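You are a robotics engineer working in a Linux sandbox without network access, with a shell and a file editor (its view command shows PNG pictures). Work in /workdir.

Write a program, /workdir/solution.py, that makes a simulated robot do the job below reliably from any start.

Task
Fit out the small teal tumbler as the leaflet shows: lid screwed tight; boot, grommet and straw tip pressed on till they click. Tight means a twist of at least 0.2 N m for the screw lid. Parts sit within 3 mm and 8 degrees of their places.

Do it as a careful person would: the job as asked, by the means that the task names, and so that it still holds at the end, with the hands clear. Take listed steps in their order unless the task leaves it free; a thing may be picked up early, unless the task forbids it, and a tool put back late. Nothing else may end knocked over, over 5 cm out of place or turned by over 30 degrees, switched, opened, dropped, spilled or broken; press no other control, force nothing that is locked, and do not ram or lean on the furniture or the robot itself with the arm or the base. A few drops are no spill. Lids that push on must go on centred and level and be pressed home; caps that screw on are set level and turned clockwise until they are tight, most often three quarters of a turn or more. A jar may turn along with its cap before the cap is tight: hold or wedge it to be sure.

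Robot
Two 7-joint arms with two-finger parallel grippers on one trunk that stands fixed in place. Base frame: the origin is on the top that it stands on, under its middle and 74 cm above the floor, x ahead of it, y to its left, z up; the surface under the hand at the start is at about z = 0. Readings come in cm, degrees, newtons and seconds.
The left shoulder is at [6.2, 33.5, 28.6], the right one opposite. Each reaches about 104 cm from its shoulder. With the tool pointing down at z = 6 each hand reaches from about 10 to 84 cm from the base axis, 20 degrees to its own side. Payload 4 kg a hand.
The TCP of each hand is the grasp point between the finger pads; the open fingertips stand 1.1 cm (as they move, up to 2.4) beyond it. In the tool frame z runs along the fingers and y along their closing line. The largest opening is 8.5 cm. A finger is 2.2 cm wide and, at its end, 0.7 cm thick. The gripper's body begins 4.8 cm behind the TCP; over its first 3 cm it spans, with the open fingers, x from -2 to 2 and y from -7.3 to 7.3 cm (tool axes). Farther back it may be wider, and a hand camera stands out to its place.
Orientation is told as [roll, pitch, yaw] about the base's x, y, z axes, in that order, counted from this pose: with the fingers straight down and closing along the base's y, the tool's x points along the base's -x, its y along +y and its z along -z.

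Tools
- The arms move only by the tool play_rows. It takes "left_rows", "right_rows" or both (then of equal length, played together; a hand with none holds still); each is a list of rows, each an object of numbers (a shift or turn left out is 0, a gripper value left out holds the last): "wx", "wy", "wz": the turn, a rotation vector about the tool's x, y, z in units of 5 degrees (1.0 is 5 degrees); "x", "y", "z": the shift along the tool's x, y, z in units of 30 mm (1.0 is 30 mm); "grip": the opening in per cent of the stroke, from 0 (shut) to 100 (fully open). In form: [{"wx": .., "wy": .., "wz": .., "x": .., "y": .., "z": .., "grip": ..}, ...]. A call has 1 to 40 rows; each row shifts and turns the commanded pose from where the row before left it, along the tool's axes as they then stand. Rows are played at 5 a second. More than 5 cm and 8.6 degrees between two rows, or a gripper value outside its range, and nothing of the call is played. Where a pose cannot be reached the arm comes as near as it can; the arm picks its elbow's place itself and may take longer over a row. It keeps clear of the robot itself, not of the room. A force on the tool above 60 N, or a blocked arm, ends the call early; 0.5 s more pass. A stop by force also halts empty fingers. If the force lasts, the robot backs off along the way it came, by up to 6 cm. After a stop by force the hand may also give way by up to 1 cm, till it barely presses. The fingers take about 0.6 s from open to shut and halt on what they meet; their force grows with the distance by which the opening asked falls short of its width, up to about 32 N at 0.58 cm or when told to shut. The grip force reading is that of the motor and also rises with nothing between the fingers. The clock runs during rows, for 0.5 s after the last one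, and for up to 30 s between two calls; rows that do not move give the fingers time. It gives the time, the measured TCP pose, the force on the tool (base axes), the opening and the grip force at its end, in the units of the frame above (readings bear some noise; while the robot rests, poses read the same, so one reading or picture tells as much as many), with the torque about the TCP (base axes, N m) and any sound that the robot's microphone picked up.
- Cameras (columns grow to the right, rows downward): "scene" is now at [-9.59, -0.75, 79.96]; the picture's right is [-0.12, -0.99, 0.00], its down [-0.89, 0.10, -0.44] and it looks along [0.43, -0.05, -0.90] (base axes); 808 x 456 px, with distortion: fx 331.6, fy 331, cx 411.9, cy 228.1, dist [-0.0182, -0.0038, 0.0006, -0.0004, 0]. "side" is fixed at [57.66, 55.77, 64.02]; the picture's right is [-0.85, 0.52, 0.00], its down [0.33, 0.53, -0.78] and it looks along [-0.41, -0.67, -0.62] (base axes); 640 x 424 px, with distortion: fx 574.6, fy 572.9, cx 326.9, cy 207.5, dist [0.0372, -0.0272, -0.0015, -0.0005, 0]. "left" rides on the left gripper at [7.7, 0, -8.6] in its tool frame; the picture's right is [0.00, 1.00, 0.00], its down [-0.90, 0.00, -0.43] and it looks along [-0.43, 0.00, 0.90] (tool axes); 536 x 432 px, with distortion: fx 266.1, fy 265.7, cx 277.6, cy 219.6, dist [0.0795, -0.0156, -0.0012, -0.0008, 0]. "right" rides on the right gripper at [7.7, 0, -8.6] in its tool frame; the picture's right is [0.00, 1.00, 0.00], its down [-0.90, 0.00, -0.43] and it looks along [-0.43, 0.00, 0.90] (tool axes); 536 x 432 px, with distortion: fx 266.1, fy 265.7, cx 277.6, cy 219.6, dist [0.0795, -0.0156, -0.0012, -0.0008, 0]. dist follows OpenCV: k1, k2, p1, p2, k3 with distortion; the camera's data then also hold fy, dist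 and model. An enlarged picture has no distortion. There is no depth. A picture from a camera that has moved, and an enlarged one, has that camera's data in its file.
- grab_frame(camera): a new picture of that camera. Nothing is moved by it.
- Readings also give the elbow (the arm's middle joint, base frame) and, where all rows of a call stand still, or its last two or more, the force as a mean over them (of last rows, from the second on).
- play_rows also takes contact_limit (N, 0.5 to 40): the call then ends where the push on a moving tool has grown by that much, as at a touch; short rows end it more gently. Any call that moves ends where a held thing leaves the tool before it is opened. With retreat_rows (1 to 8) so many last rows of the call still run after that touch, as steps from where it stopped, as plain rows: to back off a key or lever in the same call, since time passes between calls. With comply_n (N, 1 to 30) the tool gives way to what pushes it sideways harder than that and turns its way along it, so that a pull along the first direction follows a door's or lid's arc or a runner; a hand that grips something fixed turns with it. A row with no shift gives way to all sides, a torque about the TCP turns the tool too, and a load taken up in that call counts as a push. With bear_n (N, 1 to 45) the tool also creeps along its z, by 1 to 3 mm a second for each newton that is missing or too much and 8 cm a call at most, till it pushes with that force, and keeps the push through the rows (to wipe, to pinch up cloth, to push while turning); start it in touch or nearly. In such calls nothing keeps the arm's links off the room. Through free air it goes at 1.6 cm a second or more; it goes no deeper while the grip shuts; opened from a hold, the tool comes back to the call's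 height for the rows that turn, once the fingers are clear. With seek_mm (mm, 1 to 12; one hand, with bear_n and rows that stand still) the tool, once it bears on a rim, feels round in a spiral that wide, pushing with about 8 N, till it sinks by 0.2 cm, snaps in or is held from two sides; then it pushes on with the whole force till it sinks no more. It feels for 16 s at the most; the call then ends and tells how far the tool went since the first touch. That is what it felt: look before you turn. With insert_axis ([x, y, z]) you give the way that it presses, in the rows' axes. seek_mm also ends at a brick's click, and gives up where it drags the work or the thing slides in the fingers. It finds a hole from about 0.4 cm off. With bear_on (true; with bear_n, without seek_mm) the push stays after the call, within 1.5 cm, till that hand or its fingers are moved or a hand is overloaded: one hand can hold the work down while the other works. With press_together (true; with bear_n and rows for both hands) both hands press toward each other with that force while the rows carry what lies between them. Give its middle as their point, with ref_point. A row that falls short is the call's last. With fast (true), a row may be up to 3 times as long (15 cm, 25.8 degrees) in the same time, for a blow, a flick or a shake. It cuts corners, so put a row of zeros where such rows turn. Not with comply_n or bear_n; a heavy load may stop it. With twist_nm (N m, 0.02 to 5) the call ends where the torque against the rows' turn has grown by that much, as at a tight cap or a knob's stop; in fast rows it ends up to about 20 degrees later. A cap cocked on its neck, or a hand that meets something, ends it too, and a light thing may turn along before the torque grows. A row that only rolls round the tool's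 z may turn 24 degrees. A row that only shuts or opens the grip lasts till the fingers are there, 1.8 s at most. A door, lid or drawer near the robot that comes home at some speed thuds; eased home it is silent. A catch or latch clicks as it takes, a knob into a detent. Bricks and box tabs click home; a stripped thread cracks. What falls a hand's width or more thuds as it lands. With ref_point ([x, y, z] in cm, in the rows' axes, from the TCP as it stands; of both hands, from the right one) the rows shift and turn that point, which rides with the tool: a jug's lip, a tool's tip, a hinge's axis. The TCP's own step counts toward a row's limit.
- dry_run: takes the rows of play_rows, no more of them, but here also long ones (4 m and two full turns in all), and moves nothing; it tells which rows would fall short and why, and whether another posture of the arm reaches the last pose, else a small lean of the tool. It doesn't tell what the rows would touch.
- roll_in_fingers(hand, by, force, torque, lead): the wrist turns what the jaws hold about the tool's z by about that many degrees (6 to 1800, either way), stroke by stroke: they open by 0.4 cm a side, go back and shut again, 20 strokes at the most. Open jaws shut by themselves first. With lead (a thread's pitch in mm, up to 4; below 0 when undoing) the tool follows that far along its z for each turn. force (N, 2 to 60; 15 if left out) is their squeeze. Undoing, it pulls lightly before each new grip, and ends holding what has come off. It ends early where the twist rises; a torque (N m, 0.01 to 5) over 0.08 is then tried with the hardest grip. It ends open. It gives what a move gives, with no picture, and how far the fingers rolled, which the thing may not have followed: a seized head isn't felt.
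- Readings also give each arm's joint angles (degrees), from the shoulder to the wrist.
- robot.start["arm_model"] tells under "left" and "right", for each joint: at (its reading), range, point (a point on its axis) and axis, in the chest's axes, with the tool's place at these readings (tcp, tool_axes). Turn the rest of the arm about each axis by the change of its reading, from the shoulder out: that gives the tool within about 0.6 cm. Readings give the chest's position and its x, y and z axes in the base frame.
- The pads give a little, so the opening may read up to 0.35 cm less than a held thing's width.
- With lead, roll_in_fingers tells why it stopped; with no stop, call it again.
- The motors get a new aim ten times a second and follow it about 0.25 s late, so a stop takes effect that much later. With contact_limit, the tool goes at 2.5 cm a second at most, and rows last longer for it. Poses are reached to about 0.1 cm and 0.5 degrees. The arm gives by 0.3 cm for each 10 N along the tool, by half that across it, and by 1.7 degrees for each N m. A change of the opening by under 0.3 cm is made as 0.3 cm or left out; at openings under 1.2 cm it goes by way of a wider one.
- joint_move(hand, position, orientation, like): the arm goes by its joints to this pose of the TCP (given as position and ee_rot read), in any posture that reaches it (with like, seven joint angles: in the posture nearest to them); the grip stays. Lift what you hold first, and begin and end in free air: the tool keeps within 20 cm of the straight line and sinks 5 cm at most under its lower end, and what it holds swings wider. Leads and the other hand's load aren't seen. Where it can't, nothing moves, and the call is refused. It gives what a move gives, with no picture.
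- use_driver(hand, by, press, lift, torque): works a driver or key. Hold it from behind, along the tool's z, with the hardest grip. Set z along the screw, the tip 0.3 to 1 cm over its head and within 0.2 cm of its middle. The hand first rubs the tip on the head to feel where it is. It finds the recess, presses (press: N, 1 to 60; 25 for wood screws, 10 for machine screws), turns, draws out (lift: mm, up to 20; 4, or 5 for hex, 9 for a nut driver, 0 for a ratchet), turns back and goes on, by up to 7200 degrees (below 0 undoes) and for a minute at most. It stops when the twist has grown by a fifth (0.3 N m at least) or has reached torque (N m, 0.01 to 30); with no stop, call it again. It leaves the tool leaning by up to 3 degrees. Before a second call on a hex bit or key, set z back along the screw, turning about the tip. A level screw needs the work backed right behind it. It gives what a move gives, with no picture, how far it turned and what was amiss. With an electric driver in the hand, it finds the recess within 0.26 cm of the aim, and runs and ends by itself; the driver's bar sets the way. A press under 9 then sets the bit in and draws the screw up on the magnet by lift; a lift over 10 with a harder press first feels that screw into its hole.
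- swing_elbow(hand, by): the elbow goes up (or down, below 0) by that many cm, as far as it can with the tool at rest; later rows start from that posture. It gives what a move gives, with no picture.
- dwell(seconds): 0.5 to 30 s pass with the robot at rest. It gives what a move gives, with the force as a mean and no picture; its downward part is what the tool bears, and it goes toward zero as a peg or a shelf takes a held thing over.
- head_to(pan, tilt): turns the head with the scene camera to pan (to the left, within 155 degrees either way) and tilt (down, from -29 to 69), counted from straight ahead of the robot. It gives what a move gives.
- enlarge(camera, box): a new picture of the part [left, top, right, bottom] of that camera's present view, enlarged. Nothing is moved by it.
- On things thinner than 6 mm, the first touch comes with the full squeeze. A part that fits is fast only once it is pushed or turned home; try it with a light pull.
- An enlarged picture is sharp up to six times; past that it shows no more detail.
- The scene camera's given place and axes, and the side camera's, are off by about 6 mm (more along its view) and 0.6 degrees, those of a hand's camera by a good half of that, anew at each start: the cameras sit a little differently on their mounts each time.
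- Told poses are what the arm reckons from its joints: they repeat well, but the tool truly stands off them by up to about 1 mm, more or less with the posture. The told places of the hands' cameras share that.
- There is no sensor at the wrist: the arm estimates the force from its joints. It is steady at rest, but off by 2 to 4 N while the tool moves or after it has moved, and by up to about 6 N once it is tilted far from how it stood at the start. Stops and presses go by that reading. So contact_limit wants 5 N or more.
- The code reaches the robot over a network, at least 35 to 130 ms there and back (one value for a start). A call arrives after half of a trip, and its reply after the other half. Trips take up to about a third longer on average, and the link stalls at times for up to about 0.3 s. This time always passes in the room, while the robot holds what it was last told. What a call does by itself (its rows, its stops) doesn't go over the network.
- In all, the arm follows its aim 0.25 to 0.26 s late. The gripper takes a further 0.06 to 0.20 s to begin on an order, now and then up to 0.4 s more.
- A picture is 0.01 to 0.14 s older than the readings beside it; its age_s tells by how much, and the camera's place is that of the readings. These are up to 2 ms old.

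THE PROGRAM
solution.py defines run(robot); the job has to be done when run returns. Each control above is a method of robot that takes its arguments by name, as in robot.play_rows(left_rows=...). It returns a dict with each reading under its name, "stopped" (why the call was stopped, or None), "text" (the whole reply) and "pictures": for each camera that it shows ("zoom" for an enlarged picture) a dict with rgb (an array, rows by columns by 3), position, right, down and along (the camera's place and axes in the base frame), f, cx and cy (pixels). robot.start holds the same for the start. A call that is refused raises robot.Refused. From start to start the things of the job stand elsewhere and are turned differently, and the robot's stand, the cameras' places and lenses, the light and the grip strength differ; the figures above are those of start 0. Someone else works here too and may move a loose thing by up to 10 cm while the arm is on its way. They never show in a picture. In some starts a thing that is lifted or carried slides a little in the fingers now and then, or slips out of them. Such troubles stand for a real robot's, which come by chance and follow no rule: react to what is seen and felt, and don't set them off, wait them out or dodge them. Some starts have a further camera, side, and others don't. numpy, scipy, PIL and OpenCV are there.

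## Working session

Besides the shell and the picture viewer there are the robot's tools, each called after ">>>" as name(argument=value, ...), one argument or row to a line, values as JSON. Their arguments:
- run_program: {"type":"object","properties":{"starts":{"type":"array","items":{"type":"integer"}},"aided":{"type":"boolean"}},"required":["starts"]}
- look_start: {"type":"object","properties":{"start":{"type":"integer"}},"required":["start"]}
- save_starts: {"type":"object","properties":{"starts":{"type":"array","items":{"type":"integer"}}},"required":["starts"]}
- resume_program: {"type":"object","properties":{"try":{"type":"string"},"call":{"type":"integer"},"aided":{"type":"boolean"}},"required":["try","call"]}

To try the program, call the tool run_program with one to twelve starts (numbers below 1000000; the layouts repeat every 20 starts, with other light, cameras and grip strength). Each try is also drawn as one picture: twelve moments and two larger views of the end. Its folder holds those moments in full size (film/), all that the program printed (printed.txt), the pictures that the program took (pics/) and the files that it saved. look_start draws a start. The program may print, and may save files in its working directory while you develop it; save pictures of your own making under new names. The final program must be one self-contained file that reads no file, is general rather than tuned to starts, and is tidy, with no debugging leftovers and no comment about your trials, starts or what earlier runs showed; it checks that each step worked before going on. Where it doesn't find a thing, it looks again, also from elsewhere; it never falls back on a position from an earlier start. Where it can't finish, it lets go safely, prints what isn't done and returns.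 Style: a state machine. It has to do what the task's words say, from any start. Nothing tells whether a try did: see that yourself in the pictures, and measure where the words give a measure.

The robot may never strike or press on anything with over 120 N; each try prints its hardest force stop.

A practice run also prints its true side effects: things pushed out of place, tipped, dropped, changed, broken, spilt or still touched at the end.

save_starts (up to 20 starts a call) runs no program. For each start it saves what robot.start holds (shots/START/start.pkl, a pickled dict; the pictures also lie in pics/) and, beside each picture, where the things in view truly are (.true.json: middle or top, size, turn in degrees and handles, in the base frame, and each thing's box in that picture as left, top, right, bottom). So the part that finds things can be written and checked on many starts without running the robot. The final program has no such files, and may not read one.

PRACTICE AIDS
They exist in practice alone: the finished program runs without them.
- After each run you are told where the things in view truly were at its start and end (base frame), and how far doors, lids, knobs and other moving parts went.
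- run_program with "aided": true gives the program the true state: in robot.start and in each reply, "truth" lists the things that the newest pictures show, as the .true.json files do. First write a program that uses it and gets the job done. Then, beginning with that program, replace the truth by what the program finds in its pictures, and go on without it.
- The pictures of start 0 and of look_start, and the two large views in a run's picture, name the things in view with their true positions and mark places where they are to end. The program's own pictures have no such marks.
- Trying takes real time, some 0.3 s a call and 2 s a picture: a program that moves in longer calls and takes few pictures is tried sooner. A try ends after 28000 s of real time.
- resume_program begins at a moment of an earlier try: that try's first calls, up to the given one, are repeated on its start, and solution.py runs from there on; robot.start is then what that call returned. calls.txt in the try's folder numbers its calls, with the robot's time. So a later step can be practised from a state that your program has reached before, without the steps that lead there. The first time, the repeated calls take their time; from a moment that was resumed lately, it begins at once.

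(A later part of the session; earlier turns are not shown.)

>>> run_program(
  starts=[787,788,789,790,791,792,793,794,795,796,797,798],
)

```text
start 787: the program ran to its end; ended at 723 s after 431 calls; force stops 0; side effects: none; picture: runs/088_start787/film.png
truly, at the start (base frame, cm): silicone boot middle [21.5, -4.1, 1.3], turned -84.0 degrees; ring handle middle [23.2, 8.9, 5.9], turned -87.0 degrees; seal ring middle [23.2, 18.9, 2.9], turned -87.0 degrees; drinking straw middle [34.7, -29.7, 9.1], turned -88.0 degrees; daisy topper middle [23.5, -25.7, 3.2], turned -88.0 degrees; small teal tumbler middle [32.5, 17.9, 4.6], turned -16.0 degrees; screw lid middle [31.5, -20.5, 2.8], turned 105.0 degrees; straw grommet middle [23.3, -20.2, 2.0], turned -88.0 degrees; straw tip middle [23.7, -31.2, 3.9], turned -88.0 degrees; tumbler leaflet middle [54.4, -15.0, 13.3], turned -96.0 degrees; lid parts board middle [29.5, -25.4, 1.7], turned -88.0 degrees; cup parts board middle [29.0, 12.9, 4.6], turned -87.0 degrees
truly, at the end (base frame, cm): silicone boot middle [21.7, -4.1, 1.3], turned -131.0 degrees; ring handle middle [20.3, -4.5, 8.4], turned -164.0 degrees; seal ring middle [21.7, -4.0, 12.9], turned -160.0 degrees; drinking straw middle [21.7, -4.1, 10.1], turned 3.0 degrees; daisy topper middle [21.7, -4.1, 15.3], turned -103.0 degrees; small teal tumbler middle [21.7, -4.1, 6.8], turned 1.0 degrees; screw lid middle [21.7, -4.1, 12.8], turned -14.0 degrees; straw grommet middle [21.7, -4.1, 14.0], turned -75.0 degrees; straw tip middle [21.7, -4.1, 19.3], turned -141.0 degrees
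The tumbler is fitted out.

start 788: the program ran to its end; ended at 819 s after 484 calls; force stops 0; side effects: none; picture: runs/088_start788/film.png
truly, at the start (base frame, cm): silicone boot middle [22.8, 0.7, 1.3], turned -91.0 degrees; ring handle middle [22.0, 18.0, 5.9], turned -97.0 degrees; seal ring middle [23.7, 27.8, 2.9], turned -97.0 degrees; drinking straw middle [31.3, -25.0, 9.1], turned -95.0 degrees; daisy topper middle [20.7, -19.6, 3.2], turned -95.0 degrees; small teal tumbler middle [37.3, 25.8, 4.6], turned -107.0 degrees; screw lid middle [33.7, -20.4, 2.8], turned 173.0 degrees; straw grommet middle [22.6, -9.8, 1.0], turned -62.0 degrees; straw tip middle [20.2, -25.1, 3.9], turned -95.0 degrees; tumbler leaflet middle [53.1, -4.5, 13.3], turned -88.0 degrees; mica tub middle [61.5, -62.0, 3.5], turned -74.0 degrees; lid parts board middle [26.7, -20.1, 1.7], turned -95.0 degrees; cup parts board middle [28.4, 20.9, 4.6], turned -97.0 degrees
truly, at the end (base frame, cm): silicone boot middle [28.6, 2.6, 1.3], turned -127.0 degrees; ring handle middle [27.3, 2.2, 8.4], turned -163.0 degrees; seal ring middle [28.6, 2.6, 12.9], turned 164.0 degrees; drinking straw middle [28.5, 2.5, 10.1], turned -140.0 degrees; daisy topper middle [28.6, 2.6, 15.3], turned -43.0 degrees; small teal tumbler middle [28.6, 2.6, 6.8], turned 16.0 degrees; screw lid middle [28.6, 2.6, 12.8], turned 85.0 degrees; straw grommet middle [28.6, 2.6, 14.0], turned 142.0 degrees; straw tip middle [28.7, 2.6, 19.3], turned -36.0 degrees
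boot: the boot is not seen in the fingers
grommet: the left arm was stopped: stopped (left hand): the held thing left the tool; the commanded pose is now the measured one
The tumbler is fitted out.

start 789: the program ran to its end; ended at 745 s after 459 calls; force stops 0; side effects: none; picture: runs/088_start789/film.png
truly, at the start (base frame, cm): silicone boot middle [26.7, -0.7, 1.3], turned -74.0 degrees; ring handle middle [26.1, 17.6, 5.9], turned -97.0 degrees; seal ring middle [27.8, 27.4, 2.9], turned -97.0 degrees; drinking straw middle [35.9, -26.9, 9.1], turned -101.0 degrees; daisy topper middle [25.9, -20.5, 3.2], turned -101.0 degrees; small teal tumbler middle [37.3, 16.2, 4.6], turned -46.0 degrees; screw lid middle [40.2, -20.8, 2.8], turned 122.0 degrees; straw grommet middle [26.9, -15.1, 2.0], turned -101.0 degrees; straw tip middle [24.9, -25.9, 3.9], turned -101.0 degrees; tumbler leaflet middle [61.5, 12.9, 13.3], turned -92.0 degrees; cup parts board middle [32.5, 20.5, 4.6], turned -97.0 degrees; lid parts board middle [31.8, -21.6, 1.7], turned -101.0 degrees; mica tub middle [66.5, -62.0, 3.5], turned -74.0 degrees
truly, at the end (base frame, cm): silicone boot middle [26.6, -0.7, 1.3], turned -116.0 degrees; ring handle middle [25.1, -1.1, 8.4], turned -163.0 degrees; seal ring middle [26.5, -0.6, 12.9], turned -93.0 degrees; drinking straw middle [26.6, -0.6, 10.1], turned -22.0 degrees; daisy topper middle [26.5, -0.7, 15.3], turned -105.0 degrees; small teal tumbler middle [26.6, -0.7, 6.8], turned -177.0 degrees; screw lid middle [26.6, -0.7, 12.8], turned 77.0 degrees; straw grommet middle [26.6, -0.7, 14.0], turned -145.0 degrees; straw tip middle [26.6, -0.6, 19.4], turned -151.0 degrees
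lid: it has moved
The tumbler is fitted out.

start 790: the program ran to its end; ended at 675 s after 416 calls; force stops 0; side effects: none; picture: runs/088_start790/film.png
truly, at the start (base frame, cm): silicone boot middle [26.8, -1.9, 1.3], turned -110.0 degrees; ring handle middle [27.4, 15.8, 5.9], turned -73.0 degrees; seal ring middle [25.0, 25.5, 2.9], turned -73.0 degrees; drinking straw middle [34.9, -27.5, 9.1], turned -104.0 degrees; daisy topper middle [25.3, -20.5, 3.2], turned -104.0 degrees; small teal tumbler middle [34.7, 22.2, 4.6], turned -177.0 degrees; screw lid middle [35.1, -17.4, 2.8], turned 74.0 degrees; straw grommet middle [26.6, -15.1, 2.0], turned -104.0 degrees; straw tip middle [24.0, -25.8, 3.9], turned -104.0 degrees; tumbler leaflet middle [59.3, -9.8, 13.3], turned -83.0 degrees; mica tub middle [66.5, -62.0, 3.5], turned -74.0 degrees; cup parts board middle [32.0, 21.1, 4.6], turned -73.0 degrees; lid parts board middle [31.1, -21.9, 1.7], turned -104.0 degrees
truly, at the end (base frame, cm): silicone boot middle [27.3, -1.8, 1.3], turned -157.0 degrees; ring handle middle [25.8, -2.1, 8.4], turned -165.0 degrees; seal ring middle [27.2, -1.8, 12.9], turned -76.0 degrees; drinking straw middle [27.3, -1.8, 10.1], turned -13.0 degrees; daisy topper middle [27.3, -1.8, 15.3], turned -105.0 degrees; small teal tumbler middle [27.3, -1.8, 6.8], turned 148.0 degrees; screw lid middle [27.3, -1.8, 12.8], turned -2.0 degrees; straw grommet middle [27.3, -1.8, 14.0], turned -120.0 degrees; straw tip middle [27.3, -1.8, 19.3], turned -80.0 degrees
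The tumbler is fitted out.

start 791: the program ran to its end; ended at 836 s after 521 calls; force stops 0; side effects: none; picture: runs/088_start791/film.png
truly, at the start (base frame, cm): silicone boot middle [23.2, -6.4, 1.3], turned -63.0 degrees; ring handle middle [24.9, 8.0, 5.9], turned -79.0 degrees; seal ring middle [23.6, 17.8, 2.9], turned -79.0 degrees; drinking straw middle [30.2, -31.5, 9.1], turned -100.0 degrees; daisy topper middle [20.1, -25.3, 3.2], turned -100.0 degrees; small teal tumbler middle [36.8, 21.1, 4.6], turned -108.0 degrees; screw lid middle [33.9, -19.6, 2.8], turned -175.0 degrees; straw grommet middle [24.1, -15.6, 0.9], turned -32.0 degrees; straw tip middle [19.2, -30.7, 3.9], turned -100.0 degrees; tumbler leaflet middle [56.6, -5.5, 13.3], turned -91.0 degrees; cup parts board middle [30.2, 12.7, 4.6], turned -79.0 degrees; mica tub middle [61.5, -67.0, 3.5], turned -74.0 degrees; lid parts board middle [26.1, -26.3, 1.7], turned -100.0 degrees
truly, at the end (base frame, cm): silicone boot middle [23.5, -7.1, 1.3], turned -112.0 degrees; ring handle middle [22.1, -7.4, 8.4], turned -168.0 degrees; seal ring middle [23.5, -7.1, 12.9], turned -80.0 degrees; drinking straw middle [23.6, -7.0, 10.1], turned -86.0 degrees; daisy topper middle [23.5, -7.1, 15.3], turned -108.0 degrees; small teal tumbler middle [23.5, -7.1, 6.8], turned -92.0 degrees; screw lid middle [23.5, -7.1, 12.8], turned 49.0 degrees; straw grommet middle [23.5, -7.1, 14.0], turned -149.0 degrees; straw tip middle [23.5, -7.1, 19.3], turned -129.0 degrees
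The tumbler is fitted out.

start 792: the program ran to its end; ended at 729 s after 435 calls; force stops 0; side effects: none; picture: runs/088_start792/film.png
truly, at the start (base frame, cm): silicone boot middle [24.6, -0.7, 1.3], turned -91.0 degrees; ring handle middle [27.2, 12.4, 5.9], turned -65.0 degrees; seal ring middle [23.4, 21.6, 2.9], turned -65.0 degrees; drinking straw middle [29.1, -25.1, 9.1], turned -116.0 degrees; daisy topper middle [21.3, -16.2, 3.2], turned -116.0 degrees; small teal tumbler middle [35.5, 13.7, 4.6], turned -55.0 degrees; screw lid middle [35.2, -19.8, 2.8], turned -122.0 degrees; straw grommet middle [31.1, -9.8, 0.9], turned 31.0 degrees; straw tip middle [18.8, -21.1, 3.9], turned -116.0 degrees; tumbler leaflet middle [56.8, -0.9, 13.3], turned -91.0 degrees; lid parts board middle [26.6, -18.9, 1.7], turned -116.0 degrees; cup parts board middle [31.1, 18.3, 4.6], turned -65.0 degrees
truly, at the end (base frame, cm): silicone boot middle [24.5, -0.5, 1.3], turned -138.0 degrees; ring handle middle [23.0, -0.8, 8.4], turned -167.0 degrees; seal ring middle [24.5, -0.5, 12.9], turned -64.0 degrees; drinking straw middle [24.5, -0.4, 10.1], turned -117.0 degrees; daisy topper middle [24.5, -0.5, 15.3], turned -106.0 degrees; small teal tumbler middle [24.5, -0.5, 6.8], turned -167.0 degrees; screw lid middle [24.5, -0.5, 12.8], turned 119.0 degrees; straw grommet middle [24.5, -0.5, 14.0], turned 90.0 degrees; straw tip middle [24.5, -0.5, 19.3], turned -68.0 degrees
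The tumbler is fitted out.

start 793: the program ran to its end; ended at 830 s after 500 calls; force stops 0; side effects: none; picture: runs/088_start793/film.png
truly, at the start (base frame, cm): silicone boot middle [23.0, -0.5, 1.3], turned -86.0 degrees; ring handle middle [25.4, 15.1, 5.9], turned -98.0 degrees; seal ring middle [27.3, 24.8, 2.9], turned -98.0 degrees; drinking straw middle [29.9, -26.0, 9.1], turned -106.0 degrees; daisy topper middle [20.6, -18.6, 3.2], turned -106.0 degrees; small teal tumbler middle [34.5, 16.4, 4.6], turned 143.0 degrees; screw lid middle [35.3, -20.6, 2.8], turned 114.0 degrees; straw grommet middle [22.1, -13.4, 2.0], turned -106.0 degrees; straw tip middle [19.1, -23.9, 3.9], turned -106.0 degrees; tumbler leaflet middle [55.6, 1.3, 13.3], turned -89.0 degrees; mica tub middle [61.5, -62.0, 3.5], turned -74.0 degrees; cup parts board middle [31.9, 17.9, 4.6], turned -98.0 degrees; lid parts board middle [26.4, -20.3, 1.7], turned -106.0 degrees
truly, at the end (base frame, cm): silicone boot middle [23.1, -0.3, 1.3], turned -134.0 degrees; ring handle middle [21.7, -0.6, 8.4], turned -168.0 degrees; seal ring middle [23.1, -0.3, 12.9], turned -175.0 degrees; drinking straw middle [23.1, -0.3, 10.1], turned -139.0 degrees; daisy topper middle [23.1, -0.4, 15.3], turned -108.0 degrees; small teal tumbler middle [23.1, -0.3, 6.8], turned -174.0 degrees; screw lid middle [23.1, -0.3, 12.8], turned -8.0 degrees; straw grommet middle [23.1, -0.3, 14.0], turned -150.0 degrees; straw tip middle [23.0, -0.4, 19.4], turned -80.0 degrees
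tumbler: it has moved
The tumbler is fitted out.

start 794: the program ran to its end; ended at 753 s after 449 calls; force stops 0; side effects: none; picture: runs/088_start794/film.png
truly, at the start (base frame, cm): silicone boot middle [17.1, 11.8, 1.3], turned -70.0 degrees; ring handle middle [18.1, 27.8, 5.9], turned -90.0 degrees; seal ring middle [18.6, 37.7, 2.9], turned -90.0 degrees; drinking straw middle [26.0, -14.2, 9.1], turned -106.0 degrees; daisy topper middle [16.7, -6.8, 3.2], turned -106.0 degrees; small teal tumbler middle [31.1, 26.4, 4.6], turned -61.0 degrees; screw lid middle [30.0, -8.8, 2.8], turned -33.0 degrees; straw grommet middle [18.2, -1.5, 2.0], turned -106.0 degrees; straw tip middle [15.1, -12.1, 3.9], turned -106.0 degrees; tumbler leaflet middle [50.3, 10.4, 13.3], turned -88.0 degrees; lid parts board middle [22.4, -8.5, 1.7], turned -106.0 degrees; mica tub middle [57.5, 65.0, 3.5], turned -104.0 degrees; cup parts board middle [24.1, 31.4, 4.6], turned -90.0 degrees; mica tub middle [55.5, 73.0, 3.5], turned -106.0 degrees
truly, at the end (base frame, cm): silicone boot middle [17.0, 11.9, 1.3], turned -118.0 degrees; ring handle middle [15.7, 11.2, 8.4], turned -151.0 degrees; seal ring middle [17.0, 11.9, 12.9], turned -78.0 degrees; drinking straw middle [16.9, 11.9, 10.1], turned -152.0 degrees; daisy topper middle [17.0, 11.9, 15.3], turned -152.0 degrees; small teal tumbler middle [17.0, 11.9, 6.8], turned 13.0 degrees; screw lid middle [17.0, 11.9, 12.8], turned 176.0 degrees; straw grommet middle [17.0, 11.9, 14.0], turned -123.0 degrees; straw tip middle [17.0, 11.9, 19.3], turned -81.0 degrees
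The tumbler is fitted out.

start 795: the program ran to its end; ended at 751 s after 482 calls; force stops 0; side effects: none; picture: runs/088_start795/film.png
truly, at the start (base frame, cm): silicone boot middle [23.5, 1.7, 1.3], turned -112.0 degrees; ring handle middle [26.7, 14.2, 5.9], turned -82.0 degrees; seal ring middle [25.8, 24.1, 2.9], turned -82.0 degrees; drinking straw middle [33.8, -23.5, 9.1], turned -94.0 degrees; daisy topper middle [23.2, -18.2, 3.2], turned -94.0 degrees; small teal tumbler middle [36.1, 19.7, 4.6], turned 91.0 degrees; screw lid middle [36.2, -11.9, 2.8], turned 176.0 degrees; straw grommet middle [22.9, -5.7, 0.8], turned 177.0 degrees; straw tip middle [22.8, -23.7, 3.9], turned -94.0 degrees; tumbler leaflet middle [56.0, -0.6, 13.3], turned -89.0 degrees; mica tub middle [61.5, -62.0, 3.5], turned -74.0 degrees; cup parts board middle [32.1, 18.7, 4.6], turned -82.0 degrees; lid parts board middle [29.2, -18.6, 1.7], turned -94.0 degrees
truly, at the end (base frame, cm): silicone boot middle [33.3, 3.5, 1.3], turned -131.0 degrees; ring handle middle [32.0, 3.2, 8.4], turned -167.0 degrees; seal ring middle [33.3, 3.5, 12.9], turned -142.0 degrees; drinking straw middle [33.4, 3.4, 10.1], turned -159.0 degrees; daisy topper middle [33.3, 3.5, 15.3], turned -104.0 degrees; small teal tumbler middle [33.3, 3.5, 6.8], turned 148.0 degrees; screw lid middle [33.3, 3.5, 12.8], turned 69.0 degrees; straw grommet middle [33.3, 3.5, 14.0], turned -20.0 degrees; straw tip middle [33.3, 3.5, 19.3], turned -141.0 degrees
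The tumbler is fitted out.

start 796: the program ran to its end; ended at 763 s after 452 calls; force stops 0; side effects: none; picture: runs/088_start796/film.png
truly, at the start (base frame, cm): silicone boot middle [25.0, -3.6, 1.3], turned -81.0 degrees; ring handle middle [22.5, 20.0, 5.9], turned -117.0 degrees; seal ring middle [27.4, 28.6, 2.9], turned -117.0 degrees; drinking straw middle [33.2, -23.3, 9.1], turned -89.0 degrees; daisy topper middle [22.2, -19.0, 3.2], turned -89.0 degrees; small teal tumbler middle [33.3, 14.3, 4.6], turned -22.0 degrees; screw lid middle [34.2, -11.9, 2.8], turned 17.0 degrees; straw grommet middle [22.1, -13.5, 2.0], turned -89.0 degrees; straw tip middle [22.3, -24.5, 3.9], turned -89.0 degrees; tumbler leaflet middle [56.4, -4.3, 13.3], turned -92.0 degrees; cup parts board middle [29.5, 20.6, 4.6], turned -117.0 degrees; lid parts board middle [28.2, -18.9, 1.7], turned -89.0 degrees
truly, at the end (base frame, cm): silicone boot middle [25.0, -3.7, 1.3], turned -125.0 degrees; ring handle middle [23.6, -4.1, 8.4], turned -164.0 degrees; seal ring middle [25.0, -3.7, 12.9], turned 154.0 degrees; drinking straw middle [25.0, -3.7, 10.1], turned -89.0 degrees; daisy topper middle [24.9, -3.7, 15.3], turned -102.0 degrees; small teal tumbler middle [25.0, -3.7, 6.8], turned -104.0 degrees; screw lid middle [25.0, -3.7, 12.8], turned -74.0 degrees; straw grommet middle [25.0, -3.7, 14.0], turned -90.0 degrees; straw tip middle [25.0, -3.7, 19.3], turned -53.0 degrees
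tumbler: it slipped out of the fingers
The tumbler is fitted out.

start 797: the program ran to its end; ended at 730 s after 433 calls; force stops 0; side effects: none; picture: runs/088_start797/film.png
truly, at the start (base frame, cm): silicone boot middle [29.3, -2.1, 1.3], turned -122.0 degrees; ring handle middle [27.8, 13.0, 5.9], turned -82.0 degrees; seal ring middle [26.9, 22.9, 2.9], turned -82.0 degrees; drinking straw middle [40.0, -23.5, 9.1], turned -82.0 degrees; daisy topper middle [28.5, -20.6, 3.2], turned -82.0 degrees; small teal tumbler middle [42.6, 11.1, 4.6], turned 29.0 degrees; screw lid middle [35.3, -24.4, 2.8], turned -87.0 degrees; straw grommet middle [27.7, -15.1, 2.0], turned -82.0 degrees; straw tip middle [29.3, -26.0, 3.9], turned -82.0 degrees; cup parts board middle [33.3, 17.5, 4.6], turned -82.0 degrees; tumbler leaflet middle [61.9, 1.8, 13.3], turned -90.0 degrees; mica tub middle [66.5, -62.0, 3.5], turned -74.0 degrees; lid parts board middle [34.4, -19.7, 1.7], turned -82.0 degrees
truly, at the end (base frame, cm): silicone boot middle [29.8, -1.6, 1.3], turned -171.0 degrees; ring handle middle [28.5, -1.9, 8.4], turned -169.0 degrees; seal ring middle [29.9, -1.6, 12.9], turned -116.0 degrees; drinking straw middle [29.9, -1.7, 10.1], turned -82.0 degrees; daisy topper middle [29.8, -1.6, 15.3], turned -48.0 degrees; small teal tumbler middle [29.8, -1.6, 6.8], turned -167.0 degrees; screw lid middle [29.8, -1.6, 12.8], turned -166.0 degrees; straw grommet middle [29.8, -1.6, 14.0], turned -52.0 degrees; straw tip middle [29.9, -1.7, 19.3], turned -81.0 degrees
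The tumbler is fitted out.

start 798: the program ran to its end; ended at 687 s after 442 calls; force stops 0; side effects: none; picture: runs/088_start798/film.png
truly, at the start (base frame, cm): silicone boot middle [30.8, -1.5, 1.3], turned -94.0 degrees; ring handle middle [31.5, 11.0, 5.9], turned -86.0 degrees; seal ring middle [31.3, 20.9, 2.9], turned -86.0 degrees; drinking straw middle [35.6, -28.8, 9.1], turned -105.0 degrees; daisy topper middle [26.2, -21.6, 3.2], turned -105.0 degrees; small teal tumbler middle [41.3, 12.0, 4.6], turned -70.0 degrees; screw lid middle [34.7, -17.6, 2.8], turned 107.0 degrees; straw grommet middle [27.7, -16.3, 2.0], turned -105.0 degrees; straw tip middle [24.7, -26.9, 3.9], turned -105.0 degrees; cup parts board middle [37.2, 15.1, 4.6], turned -86.0 degrees; lid parts board middle [32.0, -23.2, 1.7], turned -105.0 degrees; tumbler leaflet middle [60.8, -6.3, 13.3], turned -91.0 degrees; mica tub middle [66.5, -67.0, 3.5], turned -74.0 degrees
truly, at the end (base frame, cm): silicone boot middle [31.4, -1.7, 1.3], turned -142.0 degrees; ring handle middle [30.0, -1.9, 8.4], turned -168.0 degrees; seal ring middle [31.3, -1.7, 12.9], turned -168.0 degrees; drinking straw middle [31.4, -1.6, 10.1], turned -120.0 degrees; daisy topper middle [31.4, -1.7, 15.3], turned -108.0 degrees; small teal tumbler middle [31.4, -1.7, 6.8], turned -163.0 degrees; screw lid middle [31.4, -1.7, 12.8], turned -44.0 degrees; straw grommet middle [31.4, -1.7, 14.0], turned -136.0 degrees; straw tip middle [31.4, -1.7, 19.3], turned -135.0 degrees
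The tumbler is fitted out.
```

>>> run_program(
  starts=[799,800,801,802,803,804,805,806,807,808,809,810],
)

```text
start 799: the program ran to its end; ended at 790 s after 459 calls; force stops 0; side effects: none; picture: runs/089_start799/film.png
truly, at the start (base frame, cm): silicone boot middle [25.6, -1.2, 1.3], turned -61.0 degrees; ring handle middle [21.0, 18.7, 5.9], turned -102.0 degrees; seal ring middle [23.6, 28.3, 2.9], turned -102.0 degrees; drinking straw middle [34.3, -23.5, 9.1], turned -89.0 degrees; daisy topper middle [23.2, -19.2, 3.2], turned -89.0 degrees; small teal tumbler middle [33.9, 14.5, 4.6], turned -57.0 degrees; screw lid middle [31.6, -12.0, 2.8], turned 166.0 degrees; straw grommet middle [23.1, -13.7, 2.0], turned -89.0 degrees; straw tip middle [23.3, -24.7, 3.9], turned -89.0 degrees; tumbler leaflet middle [54.3, 1.3, 13.3], turned -84.0 degrees; cup parts board middle [27.6, 21.1, 4.6], turned -102.0 degrees; lid parts board middle [29.2, -19.1, 1.7], turned -89.0 degrees
truly, at the end (base frame, cm): silicone boot middle [25.4, -1.1, 1.3], turned -105.0 degrees; ring handle middle [24.0, -1.5, 8.4], turned -163.0 degrees; seal ring middle [25.4, -1.1, 12.9], turned -99.0 degrees; drinking straw middle [25.3, -1.1, 10.1], turned -103.0 degrees; daisy topper middle [25.3, -1.2, 15.3], turned -103.0 degrees; small teal tumbler middle [25.4, -1.1, 6.8], turned -118.0 degrees; screw lid middle [25.4, -1.1, 12.8], turned 34.0 degrees; straw grommet middle [25.4, -1.1, 14.0], turned -74.0 degrees; straw tip middle [25.3, -1.1, 19.3], turned -128.0 degrees
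tumbler: it has moved
The tumbler is fitted out.

start 800: the program ran to its end; ended at 722 s after 451 calls; force stops 0; side effects: none; picture: runs/089_start800/film.png
truly, at the start (base frame, cm): silicone boot middle [21.5, -1.5, 1.3], turned -82.0 degrees; ring handle middle [23.3, 15.6, 5.9], turned -69.0 degrees; seal ring middle [20.3, 25.0, 2.9], turned -69.0 degrees; drinking straw middle [32.9, -24.4, 9.1], turned -108.0 degrees; daisy topper middle [23.8, -16.8, 3.2], turned -108.0 degrees; small teal tumbler middle [35.5, 17.6, 4.6], turned -57.0 degrees; screw lid middle [32.1, -15.8, 2.8], turned -73.0 degrees; straw grommet middle [25.4, -11.6, 2.0], turned -108.0 degrees; straw tip middle [22.1, -22.1, 3.9], turned -108.0 degrees; tumbler leaflet middle [54.3, -0.3, 13.3], turned -91.0 degrees; cup parts board middle [27.6, 21.1, 4.6], turned -69.0 degrees; lid parts board middle [29.5, -18.6, 1.7], turned -108.0 degrees; mica tub middle [61.5, -62.0, 3.5], turned -75.0 degrees
truly, at the end (base frame, cm): silicone boot middle [21.1, -1.4, 1.3], turned -129.0 degrees; ring handle middle [19.6, -1.8, 8.4], turned -169.0 degrees; seal ring middle [21.1, -1.4, 12.9], turned -118.0 degrees; drinking straw middle [21.2, -1.4, 10.1], turned -18.0 degrees; daisy topper middle [21.0, -1.4, 15.3], turned -108.0 degrees; small teal tumbler middle [21.1, -1.4, 6.8], turned -169.0 degrees; screw lid middle [21.1, -1.4, 12.8], turned 178.0 degrees; straw grommet middle [21.1, -1.4, 14.0], turned -90.0 degrees; straw tip middle [21.0, -1.4, 19.3], turned -72.0 degrees
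lid: it has moved
The tumbler is fitted out.

start 801: the program ran to its end; ended at 660 s after 406 calls; force stops 0; side effects: none; picture: runs/089_start801/film.png
truly, at the start (base frame, cm): silicone boot middle [25.3, 5.5, 1.3], turned -111.0 degrees; ring handle middle [24.3, 23.9, 5.9], turned -94.0 degrees; seal ring middle [25.5, 33.8, 2.9], turned -94.0 degrees; drinking straw middle [29.7, -18.2, 9.1], turned -106.0 degrees; daisy topper middle [20.4, -10.9, 3.2], turned -106.0 degrees; small teal tumbler middle [38.4, 32.6, 4.6], turned -98.0 degrees; screw lid middle [28.3, -9.7, 2.8], turned -141.0 degrees; straw grommet middle [21.9, -5.6, 2.0], turned -106.0 degrees; straw tip middle [18.9, -16.2, 3.9], turned -106.0 degrees; tumbler leaflet middle [54.2, 3.2, 13.3], turned -92.0 degrees; lid parts board middle [26.2, -12.5, 1.7], turned -106.0 degrees; cup parts board middle [30.5, 27.1, 4.6], turned -94.0 degrees
truly, at the end (base frame, cm): silicone boot middle [25.7, 5.9, 1.3], turned -157.0 degrees; ring handle middle [24.2, 5.6, 8.4], turned -166.0 degrees; seal ring middle [25.6, 5.9, 12.9], turned 160.0 degrees; drinking straw middle [25.6, 6.0, 10.1], turned -120.0 degrees; daisy topper middle [25.7, 5.9, 15.3], turned -102.0 degrees; small teal tumbler middle [25.7, 5.9, 6.8], turned 14.0 degrees; screw lid middle [25.7, 5.9, 12.8], turned 37.0 degrees; straw grommet middle [25.7, 5.9, 14.0], turned -91.0 degrees; straw tip middle [25.6, 5.8, 19.4], turned -37.0 degrees
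The tumbler is fitted out.

start 802: the program ran to its end; ended at 746 s after 452 calls; force stops 0; side effects: none; picture: runs/089_start802/film.png
truly, at the start (base frame, cm): silicone boot middle [27.3, -13.4, 1.3], turned -86.0 degrees; ring handle middle [26.4, 9.2, 5.9], turned -98.0 degrees; seal ring middle [28.3, 19.0, 2.9], turned -98.0 degrees; drinking straw middle [39.5, -34.4, 9.1], turned -87.0 degrees; daisy topper middle [28.3, -30.6, 3.2], turned -87.0 degrees; small teal tumbler middle [40.0, 1.9, 4.6], turned -100.0 degrees; screw lid middle [36.7, -21.4, 2.8], turned -123.0 degrees; straw grommet middle [27.9, -25.1, 2.0], turned -87.0 degrees; straw tip middle [28.6, -36.1, 3.9], turned -87.0 degrees; tumbler leaflet middle [59.0, -11.0, 13.3], turned -90.0 degrees; lid parts board middle [34.2, -30.2, 1.7], turned -87.0 degrees; cup parts board middle [32.9, 12.0, 4.6], turned -98.0 degrees; mica tub middle [66.5, -72.0, 3.5], turned -74.0 degrees
truly, at the end (base frame, cm): silicone boot middle [28.0, -13.8, 1.3], turned -134.0 degrees; ring handle middle [26.4, -13.8, 8.4], turned -180.0 degrees; seal ring middle [27.9, -13.8, 12.9], turned -157.0 degrees; drinking straw middle [28.0, -13.7, 10.1], turned -28.0 degrees; daisy topper middle [27.9, -13.8, 15.3], turned -59.0 degrees; small teal tumbler middle [28.0, -13.8, 6.8], turned -91.0 degrees; screw lid middle [28.0, -13.8, 12.8], turned 111.0 degrees; straw grommet middle [28.0, -13.8, 14.0], turned -71.0 degrees; straw tip middle [28.0, -13.8, 19.4], turned -23.0 degrees
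lid: it has moved
The tumbler is fitted out.

start 803: the program ran to its end; ended at 870 s after 528 calls; force stops 0; side effects: none; picture: runs/089_start803/film.png
truly, at the start (base frame, cm): silicone boot middle [18.8, -4.2, 1.3], turned -89.0 degrees; ring handle middle [20.4, 12.2, 5.9], turned -86.0 degrees; seal ring middle [20.2, 22.1, 2.9], turned -86.0 degrees; drinking straw middle [28.6, -28.1, 9.1], turned -106.0 degrees; daisy topper middle [19.2, -20.8, 3.2], turned -106.0 degrees; small teal tumbler middle [35.3, 10.7, 4.6], turned -6.0 degrees; screw lid middle [36.0, -15.6, 2.2], turned -9.0 degrees; straw grommet middle [20.7, -15.5, 2.0], turned -106.0 degrees; straw tip middle [17.7, -26.1, 3.9], turned -106.0 degrees; tumbler leaflet middle [51.0, -2.0, 13.3], turned -92.0 degrees; cup parts board middle [26.1, 16.3, 4.6], turned -86.0 degrees; lid parts board middle [25.0, -22.5, 1.7], turned -106.0 degrees; mica tub middle [56.5, -67.0, 3.5], turned -74.0 degrees
truly, at the end (base frame, cm): silicone boot middle [19.1, -4.8, 1.3], turned -132.0 degrees; ring handle middle [17.7, -5.2, 8.4], turned -165.0 degrees; seal ring middle [19.1, -4.8, 12.9], turned 170.0 degrees; drinking straw middle [19.1, -4.8, 10.1], turned -84.0 degrees; daisy topper middle [19.1, -4.9, 15.3], turned -105.0 degrees; small teal tumbler middle [19.1, -4.8, 6.8], turned -175.0 degrees; screw lid middle [19.1, -4.8, 12.8], turned -62.0 degrees; straw grommet middle [19.1, -4.8, 14.0], turned -136.0 degrees; straw tip middle [19.1, -4.9, 19.4], turned -156.0 degrees
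seal: it slipped out of the fingers
seal: it is not seen in its place
seal: it is not seen in its place
The tumbler is fitted out.

start 804: the program ran to its end; ended at 740 s after 457 calls; force stops 0; side effects: none; picture: runs/089_start804/film.png
truly, at the start (base frame, cm): silicone boot middle [24.0, -10.6, 1.3], turned -70.0 degrees; ring handle middle [23.5, 5.2, 5.9], turned -87.0 degrees; seal ring middle [23.5, 15.1, 2.9], turned -87.0 degrees; drinking straw middle [34.9, -33.8, 9.1], turned -85.0 degrees; daisy topper middle [23.6, -30.3, 3.2], turned -85.0 degrees; small teal tumbler middle [32.6, 11.7, 4.6], turned -78.0 degrees; screw lid middle [31.8, -19.7, 2.4], turned 68.0 degrees; straw grommet middle [25.7, -19.9, 0.8], turned -159.0 degrees; straw tip middle [24.0, -35.8, 3.9], turned -85.0 degrees; tumbler leaflet middle [53.2, -10.1, 13.3], turned -91.0 degrees; mica tub middle [61.5, -72.0, 3.5], turned -74.0 degrees; lid parts board middle [29.6, -29.8, 1.7], turned -85.0 degrees; cup parts board middle [29.3, 9.1, 4.6], turned -87.0 degrees
truly, at the end (base frame, cm): silicone boot middle [27.5, -7.3, 1.3], turned -146.0 degrees; ring handle middle [26.0, -7.6, 8.4], turned -171.0 degrees; seal ring middle [27.4, -7.4, 12.9], turned -146.0 degrees; drinking straw middle [27.4, -7.3, 10.1], turned 6.0 degrees; daisy topper middle [27.5, -7.3, 15.3], turned -109.0 degrees; small teal tumbler middle [27.5, -7.3, 6.8], turned -173.0 degrees; screw lid middle [27.5, -7.3, 12.9], turned -120.0 degrees; straw grommet middle [27.5, -7.3, 14.0], turned -166.0 degrees; straw tip middle [27.5, -7.3, 19.3], turned -120.0 degrees
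The tumbler is fitted out.

start 805: the program ran to its end; ended at 713 s after 448 calls; force stops 0; side effects: none; picture: runs/089_start805/film.png
truly, at the start (base frame, cm): silicone boot middle [23.6, -3.1, 1.3], turned -78.0 degrees; ring handle middle [22.9, 13.4, 5.9], turned -89.0 degrees; seal ring middle [23.1, 23.3, 2.9], turned -89.0 degrees; drinking straw middle [32.5, -26.0, 9.1], turned -98.0 degrees; daisy topper middle [22.2, -20.0, 3.2], turned -98.0 degrees; small teal tumbler middle [32.0, 22.1, 4.6], turned -40.0 degrees; screw lid middle [34.2, -13.4, 2.8], turned 58.0 degrees; straw grommet middle [23.0, -14.5, 2.0], turned -98.0 degrees; straw tip middle [21.4, -25.4, 3.9], turned -98.0 degrees; tumbler leaflet middle [53.7, -3.3, 13.3], turned -85.0 degrees; cup parts board middle [28.8, 17.2, 4.6], turned -89.0 degrees; lid parts board middle [28.2, -20.8, 1.7], turned -98.0 degrees; mica tub middle [61.5, -62.0, 3.5], turned -74.0 degrees
truly, at the end (base frame, cm): silicone boot middle [23.5, -2.6, 1.3], turned -120.0 degrees; ring handle middle [22.3, -3.3, 8.4], turned -147.0 degrees; seal ring middle [23.5, -2.6, 12.9], turned -92.0 degrees; drinking straw middle [23.5, -2.6, 10.1], turned -99.0 degrees; daisy topper middle [23.5, -2.6, 15.3], turned -89.0 degrees; small teal tumbler middle [23.5, -2.6, 6.8], turned 102.0 degrees; screw lid middle [23.5, -2.6, 12.8], turned -68.0 degrees; straw grommet middle [23.5, -2.6, 14.0], turned -133.0 degrees; straw tip middle [23.5, -2.6, 19.3], turned -144.0 degrees
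The tumbler is fitted out.

start 806: the program ran to its end; ended at 718 s after 441 calls; force stops 0; side effects: none; picture: runs/089_start806/film.png
truly, at the start (base frame, cm): silicone boot middle [21.7, -7.6, 1.3], turned -69.0 degrees; ring handle middle [23.1, 10.5, 5.9], turned -80.0 degrees; seal ring middle [21.9, 20.4, 2.9], turned -80.0 degrees; drinking straw middle [33.7, -30.0, 9.1], turned -89.0 degrees; daisy topper middle [22.6, -25.8, 3.2], turned -89.0 degrees; small teal tumbler middle [33.4, 12.0, 4.6], turned 23.0 degrees; screw lid middle [30.1, -22.4, 2.8], turned -62.0 degrees; straw grommet middle [22.4, -20.3, 2.0], turned -89.0 degrees; straw tip middle [22.7, -31.3, 3.9], turned -89.0 degrees; tumbler leaflet middle [52.8, -10.6, 13.3], turned -90.0 degrees; mica tub middle [61.5, -67.0, 3.5], turned -75.0 degrees; lid parts board middle [28.6, -25.6, 1.7], turned -89.0 degrees; cup parts board middle [28.4, 15.2, 4.6], turned -80.0 degrees
truly, at the end (base frame, cm): silicone boot middle [22.3, -8.0, 1.3], turned -111.0 degrees; ring handle middle [20.9, -8.8, 8.4], turned -153.0 degrees; seal ring middle [22.2, -8.1, 12.9], turned -64.0 degrees; drinking straw middle [22.2, -7.9, 10.1], turned -11.0 degrees; daisy topper middle [22.3, -8.0, 15.3], turned -93.0 degrees; small teal tumbler middle [22.3, -8.0, 6.8], turned -174.0 degrees; screw lid middle [22.3, -8.0, 12.8], turned 170.0 degrees; straw grommet middle [22.3, -8.0, 14.0], turned -90.0 degrees; straw tip middle [22.3, -8.0, 19.3], turned -86.0 degrees
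The tumbler is fitted out.

start 807: the program ran to its end; ended at 770 s after 463 calls; force stops 0; side effects: none; picture: runs/089_start807/film.png
truly, at the start (base frame, cm): silicone boot middle [21.5, -4.1, 1.3], turned -84.0 degrees; ring handle middle [23.2, 8.9, 5.9], turned -87.0 degrees; seal ring middle [23.2, 18.9, 2.9], turned -87.0 degrees; drinking straw middle [34.7, -29.8, 9.1], turned -88.0 degrees; daisy topper middle [23.5, -25.7, 3.2], turned -88.0 degrees; small teal tumbler middle [32.5, 17.9, 4.6], turned -16.0 degrees; screw lid middle [31.5, -20.5, 2.8], turned 105.0 degrees; straw grommet middle [23.3, -20.2, 2.0], turned -88.0 degrees; straw tip middle [23.7, -31.2, 3.9], turned -88.0 degrees; tumbler leaflet middle [54.3, -15.1, 13.3], turned -96.0 degrees; mica tub middle [61.5, -67.0, 3.5], turned -75.0 degrees; cup parts board middle [29.0, 12.9, 4.6], turned -87.0 degrees; lid parts board middle [29.5, -25.4, 1.7], turned -88.0 degrees
truly, at the end (base frame, cm): silicone boot middle [21.8, -4.2, 1.3], turned -129.0 degrees; ring handle middle [20.3, -4.6, 8.4], turned -165.0 degrees; seal ring middle [21.8, -4.1, 12.9], turned -156.0 degrees; drinking straw middle [21.8, -4.1, 10.1], turned -86.0 degrees; daisy topper middle [21.8, -4.2, 15.3], turned -104.0 degrees; small teal tumbler middle [21.8, -4.2, 6.8], turned 16.0 degrees; screw lid middle [21.8, -4.2, 12.8], turned -117.0 degrees; straw grommet middle [21.8, -4.2, 14.0], turned -104.0 degrees; straw tip middle [21.8, -4.1, 19.3], turned -52.0 degrees
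lid: it has moved
The tumbler is fitted out.

start 808: the program ran to its end; ended at 845 s after 507 calls; force stops 0; side effects: none; picture: runs/089_start808/film.png
truly, at the start (base frame, cm): silicone boot middle [22.8, 0.7, 1.3], turned -91.0 degrees; ring handle middle [22.0, 18.0, 5.9], turned -97.0 degrees; seal ring middle [23.7, 27.8, 2.9], turned -97.0 degrees; drinking straw middle [31.3, -25.0, 9.1], turned -95.0 degrees; daisy topper middle [20.7, -19.6, 3.2], turned -95.0 degrees; small teal tumbler middle [37.3, 25.8, 4.6], turned -107.0 degrees; screw lid middle [33.7, -20.4, 2.8], turned 173.0 degrees; straw grommet middle [22.6, -9.8, 1.0], turned -62.0 degrees; straw tip middle [20.2, -25.1, 3.9], turned -95.0 degrees; tumbler leaflet middle [53.1, -4.5, 13.3], turned -88.0 degrees; cup parts board middle [28.4, 20.9, 4.6], turned -97.0 degrees; lid parts board middle [26.7, -20.1, 1.7], turned -95.0 degrees
truly, at the end (base frame, cm): silicone boot middle [23.0, 1.1, 1.3], turned -137.0 degrees; ring handle middle [21.7, 0.7, 8.4], turned -165.0 degrees; seal ring middle [23.0, 1.1, 12.9], turned 158.0 degrees; drinking straw middle [23.0, 1.1, 10.1], turned -32.0 degrees; daisy topper middle [23.0, 1.1, 15.3], turned -104.0 degrees; small teal tumbler middle [23.0, 1.1, 6.8], turned 15.0 degrees; screw lid middle [23.0, 1.1, 12.8], turned 56.0 degrees; straw grommet middle [23.0, 1.1, 14.0], turned 45.0 degrees; straw tip middle [23.0, 1.1, 19.4], turned -51.0 degrees
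lid: it has moved
The tumbler is fitted out.

start 809: the program ran to its end; ended at 758 s after 458 calls; force stops 0; side effects: none; picture: runs/089_start809/film.png
truly, at the start (base frame, cm): silicone boot middle [26.7, -0.7, 1.3], turned -74.0 degrees; ring handle middle [26.1, 17.6, 5.9], turned -97.0 degrees; seal ring middle [27.8, 27.4, 2.9], turned -97.0 degrees; drinking straw middle [35.9, -26.9, 9.1], turned -101.0 degrees; daisy topper middle [25.9, -20.5, 3.2], turned -101.0 degrees; small teal tumbler middle [37.3, 16.2, 4.6], turned -46.0 degrees; screw lid middle [40.2, -20.8, 2.8], turned 122.0 degrees; straw grommet middle [26.9, -15.1, 2.0], turned -101.0 degrees; straw tip middle [24.9, -25.9, 3.9], turned -101.0 degrees; tumbler leaflet middle [61.5, 12.9, 13.3], turned -92.0 degrees; cup parts board middle [32.5, 20.5, 4.6], turned -97.0 degrees; lid parts board middle [31.8, -21.6, 1.7], turned -101.0 degrees
truly, at the end (base frame, cm): silicone boot middle [26.9, -0.5, 1.3], turned -117.0 degrees; ring handle middle [25.4, -0.9, 8.4], turned -166.0 degrees; seal ring middle [26.9, -0.5, 12.9], turned -99.0 degrees; drinking straw middle [26.9, -0.5, 10.1], turned -115.0 degrees; daisy topper middle [26.9, -0.5, 15.3], turned -106.0 degrees; small teal tumbler middle [26.9, -0.5, 6.8], turned 178.0 degrees; screw lid middle [26.9, -0.5, 12.8], turned 62.0 degrees; straw grommet middle [26.9, -0.5, 14.0], turned -84.0 degrees; straw tip middle [26.9, -0.5, 19.3], turned -122.0 degrees
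The tumbler is fitted out.

start 810: the program ran to its end; ended at 661 s after 415 calls; force stops 0; side effects: none; picture: runs/089_start810/film.png
truly, at the start (base frame, cm): silicone boot middle [26.8, -1.9, 1.3], turned -110.0 degrees; ring handle middle [27.4, 15.8, 5.9], turned -73.0 degrees; seal ring middle [25.0, 25.5, 2.9], turned -73.0 degrees; drinking straw middle [34.9, -27.5, 9.1], turned -104.0 degrees; daisy topper middle [25.3, -20.5, 3.2], turned -104.0 degrees; small teal tumbler middle [34.7, 22.2, 4.6], turned -177.0 degrees; screw lid middle [35.1, -17.4, 2.8], turned 74.0 degrees; straw grommet middle [26.6, -15.1, 2.0], turned -104.0 degrees; straw tip middle [24.0, -25.8, 3.9], turned -104.0 degrees; tumbler leaflet middle [59.3, -9.8, 13.3], turned -83.0 degrees; lid parts board middle [31.1, -21.9, 1.7], turned -104.0 degrees; cup parts board middle [32.0, 21.1, 4.6], turned -73.0 degrees
truly, at the end (base frame, cm): silicone boot middle [27.0, -2.3, 1.3], turned -156.0 degrees; ring handle middle [25.5, -2.7, 8.4], turned -165.0 degrees; seal ring middle [26.9, -2.3, 12.9], turned -73.0 degrees; drinking straw middle [27.0, -2.3, 10.1], turned -14.0 degrees; daisy topper middle [27.0, -2.4, 15.3], turned -106.0 degrees; small teal tumbler middle [27.0, -2.3, 6.8], turned -166.0 degrees; screw lid middle [27.0, -2.3, 12.8], turned 0.0 degrees; straw grommet middle [27.0, -2.3, 14.0], turned -60.0 degrees; straw tip middle [27.0, -2.3, 19.3], turned -61.0 degrees
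The tumbler is fitted out.
```

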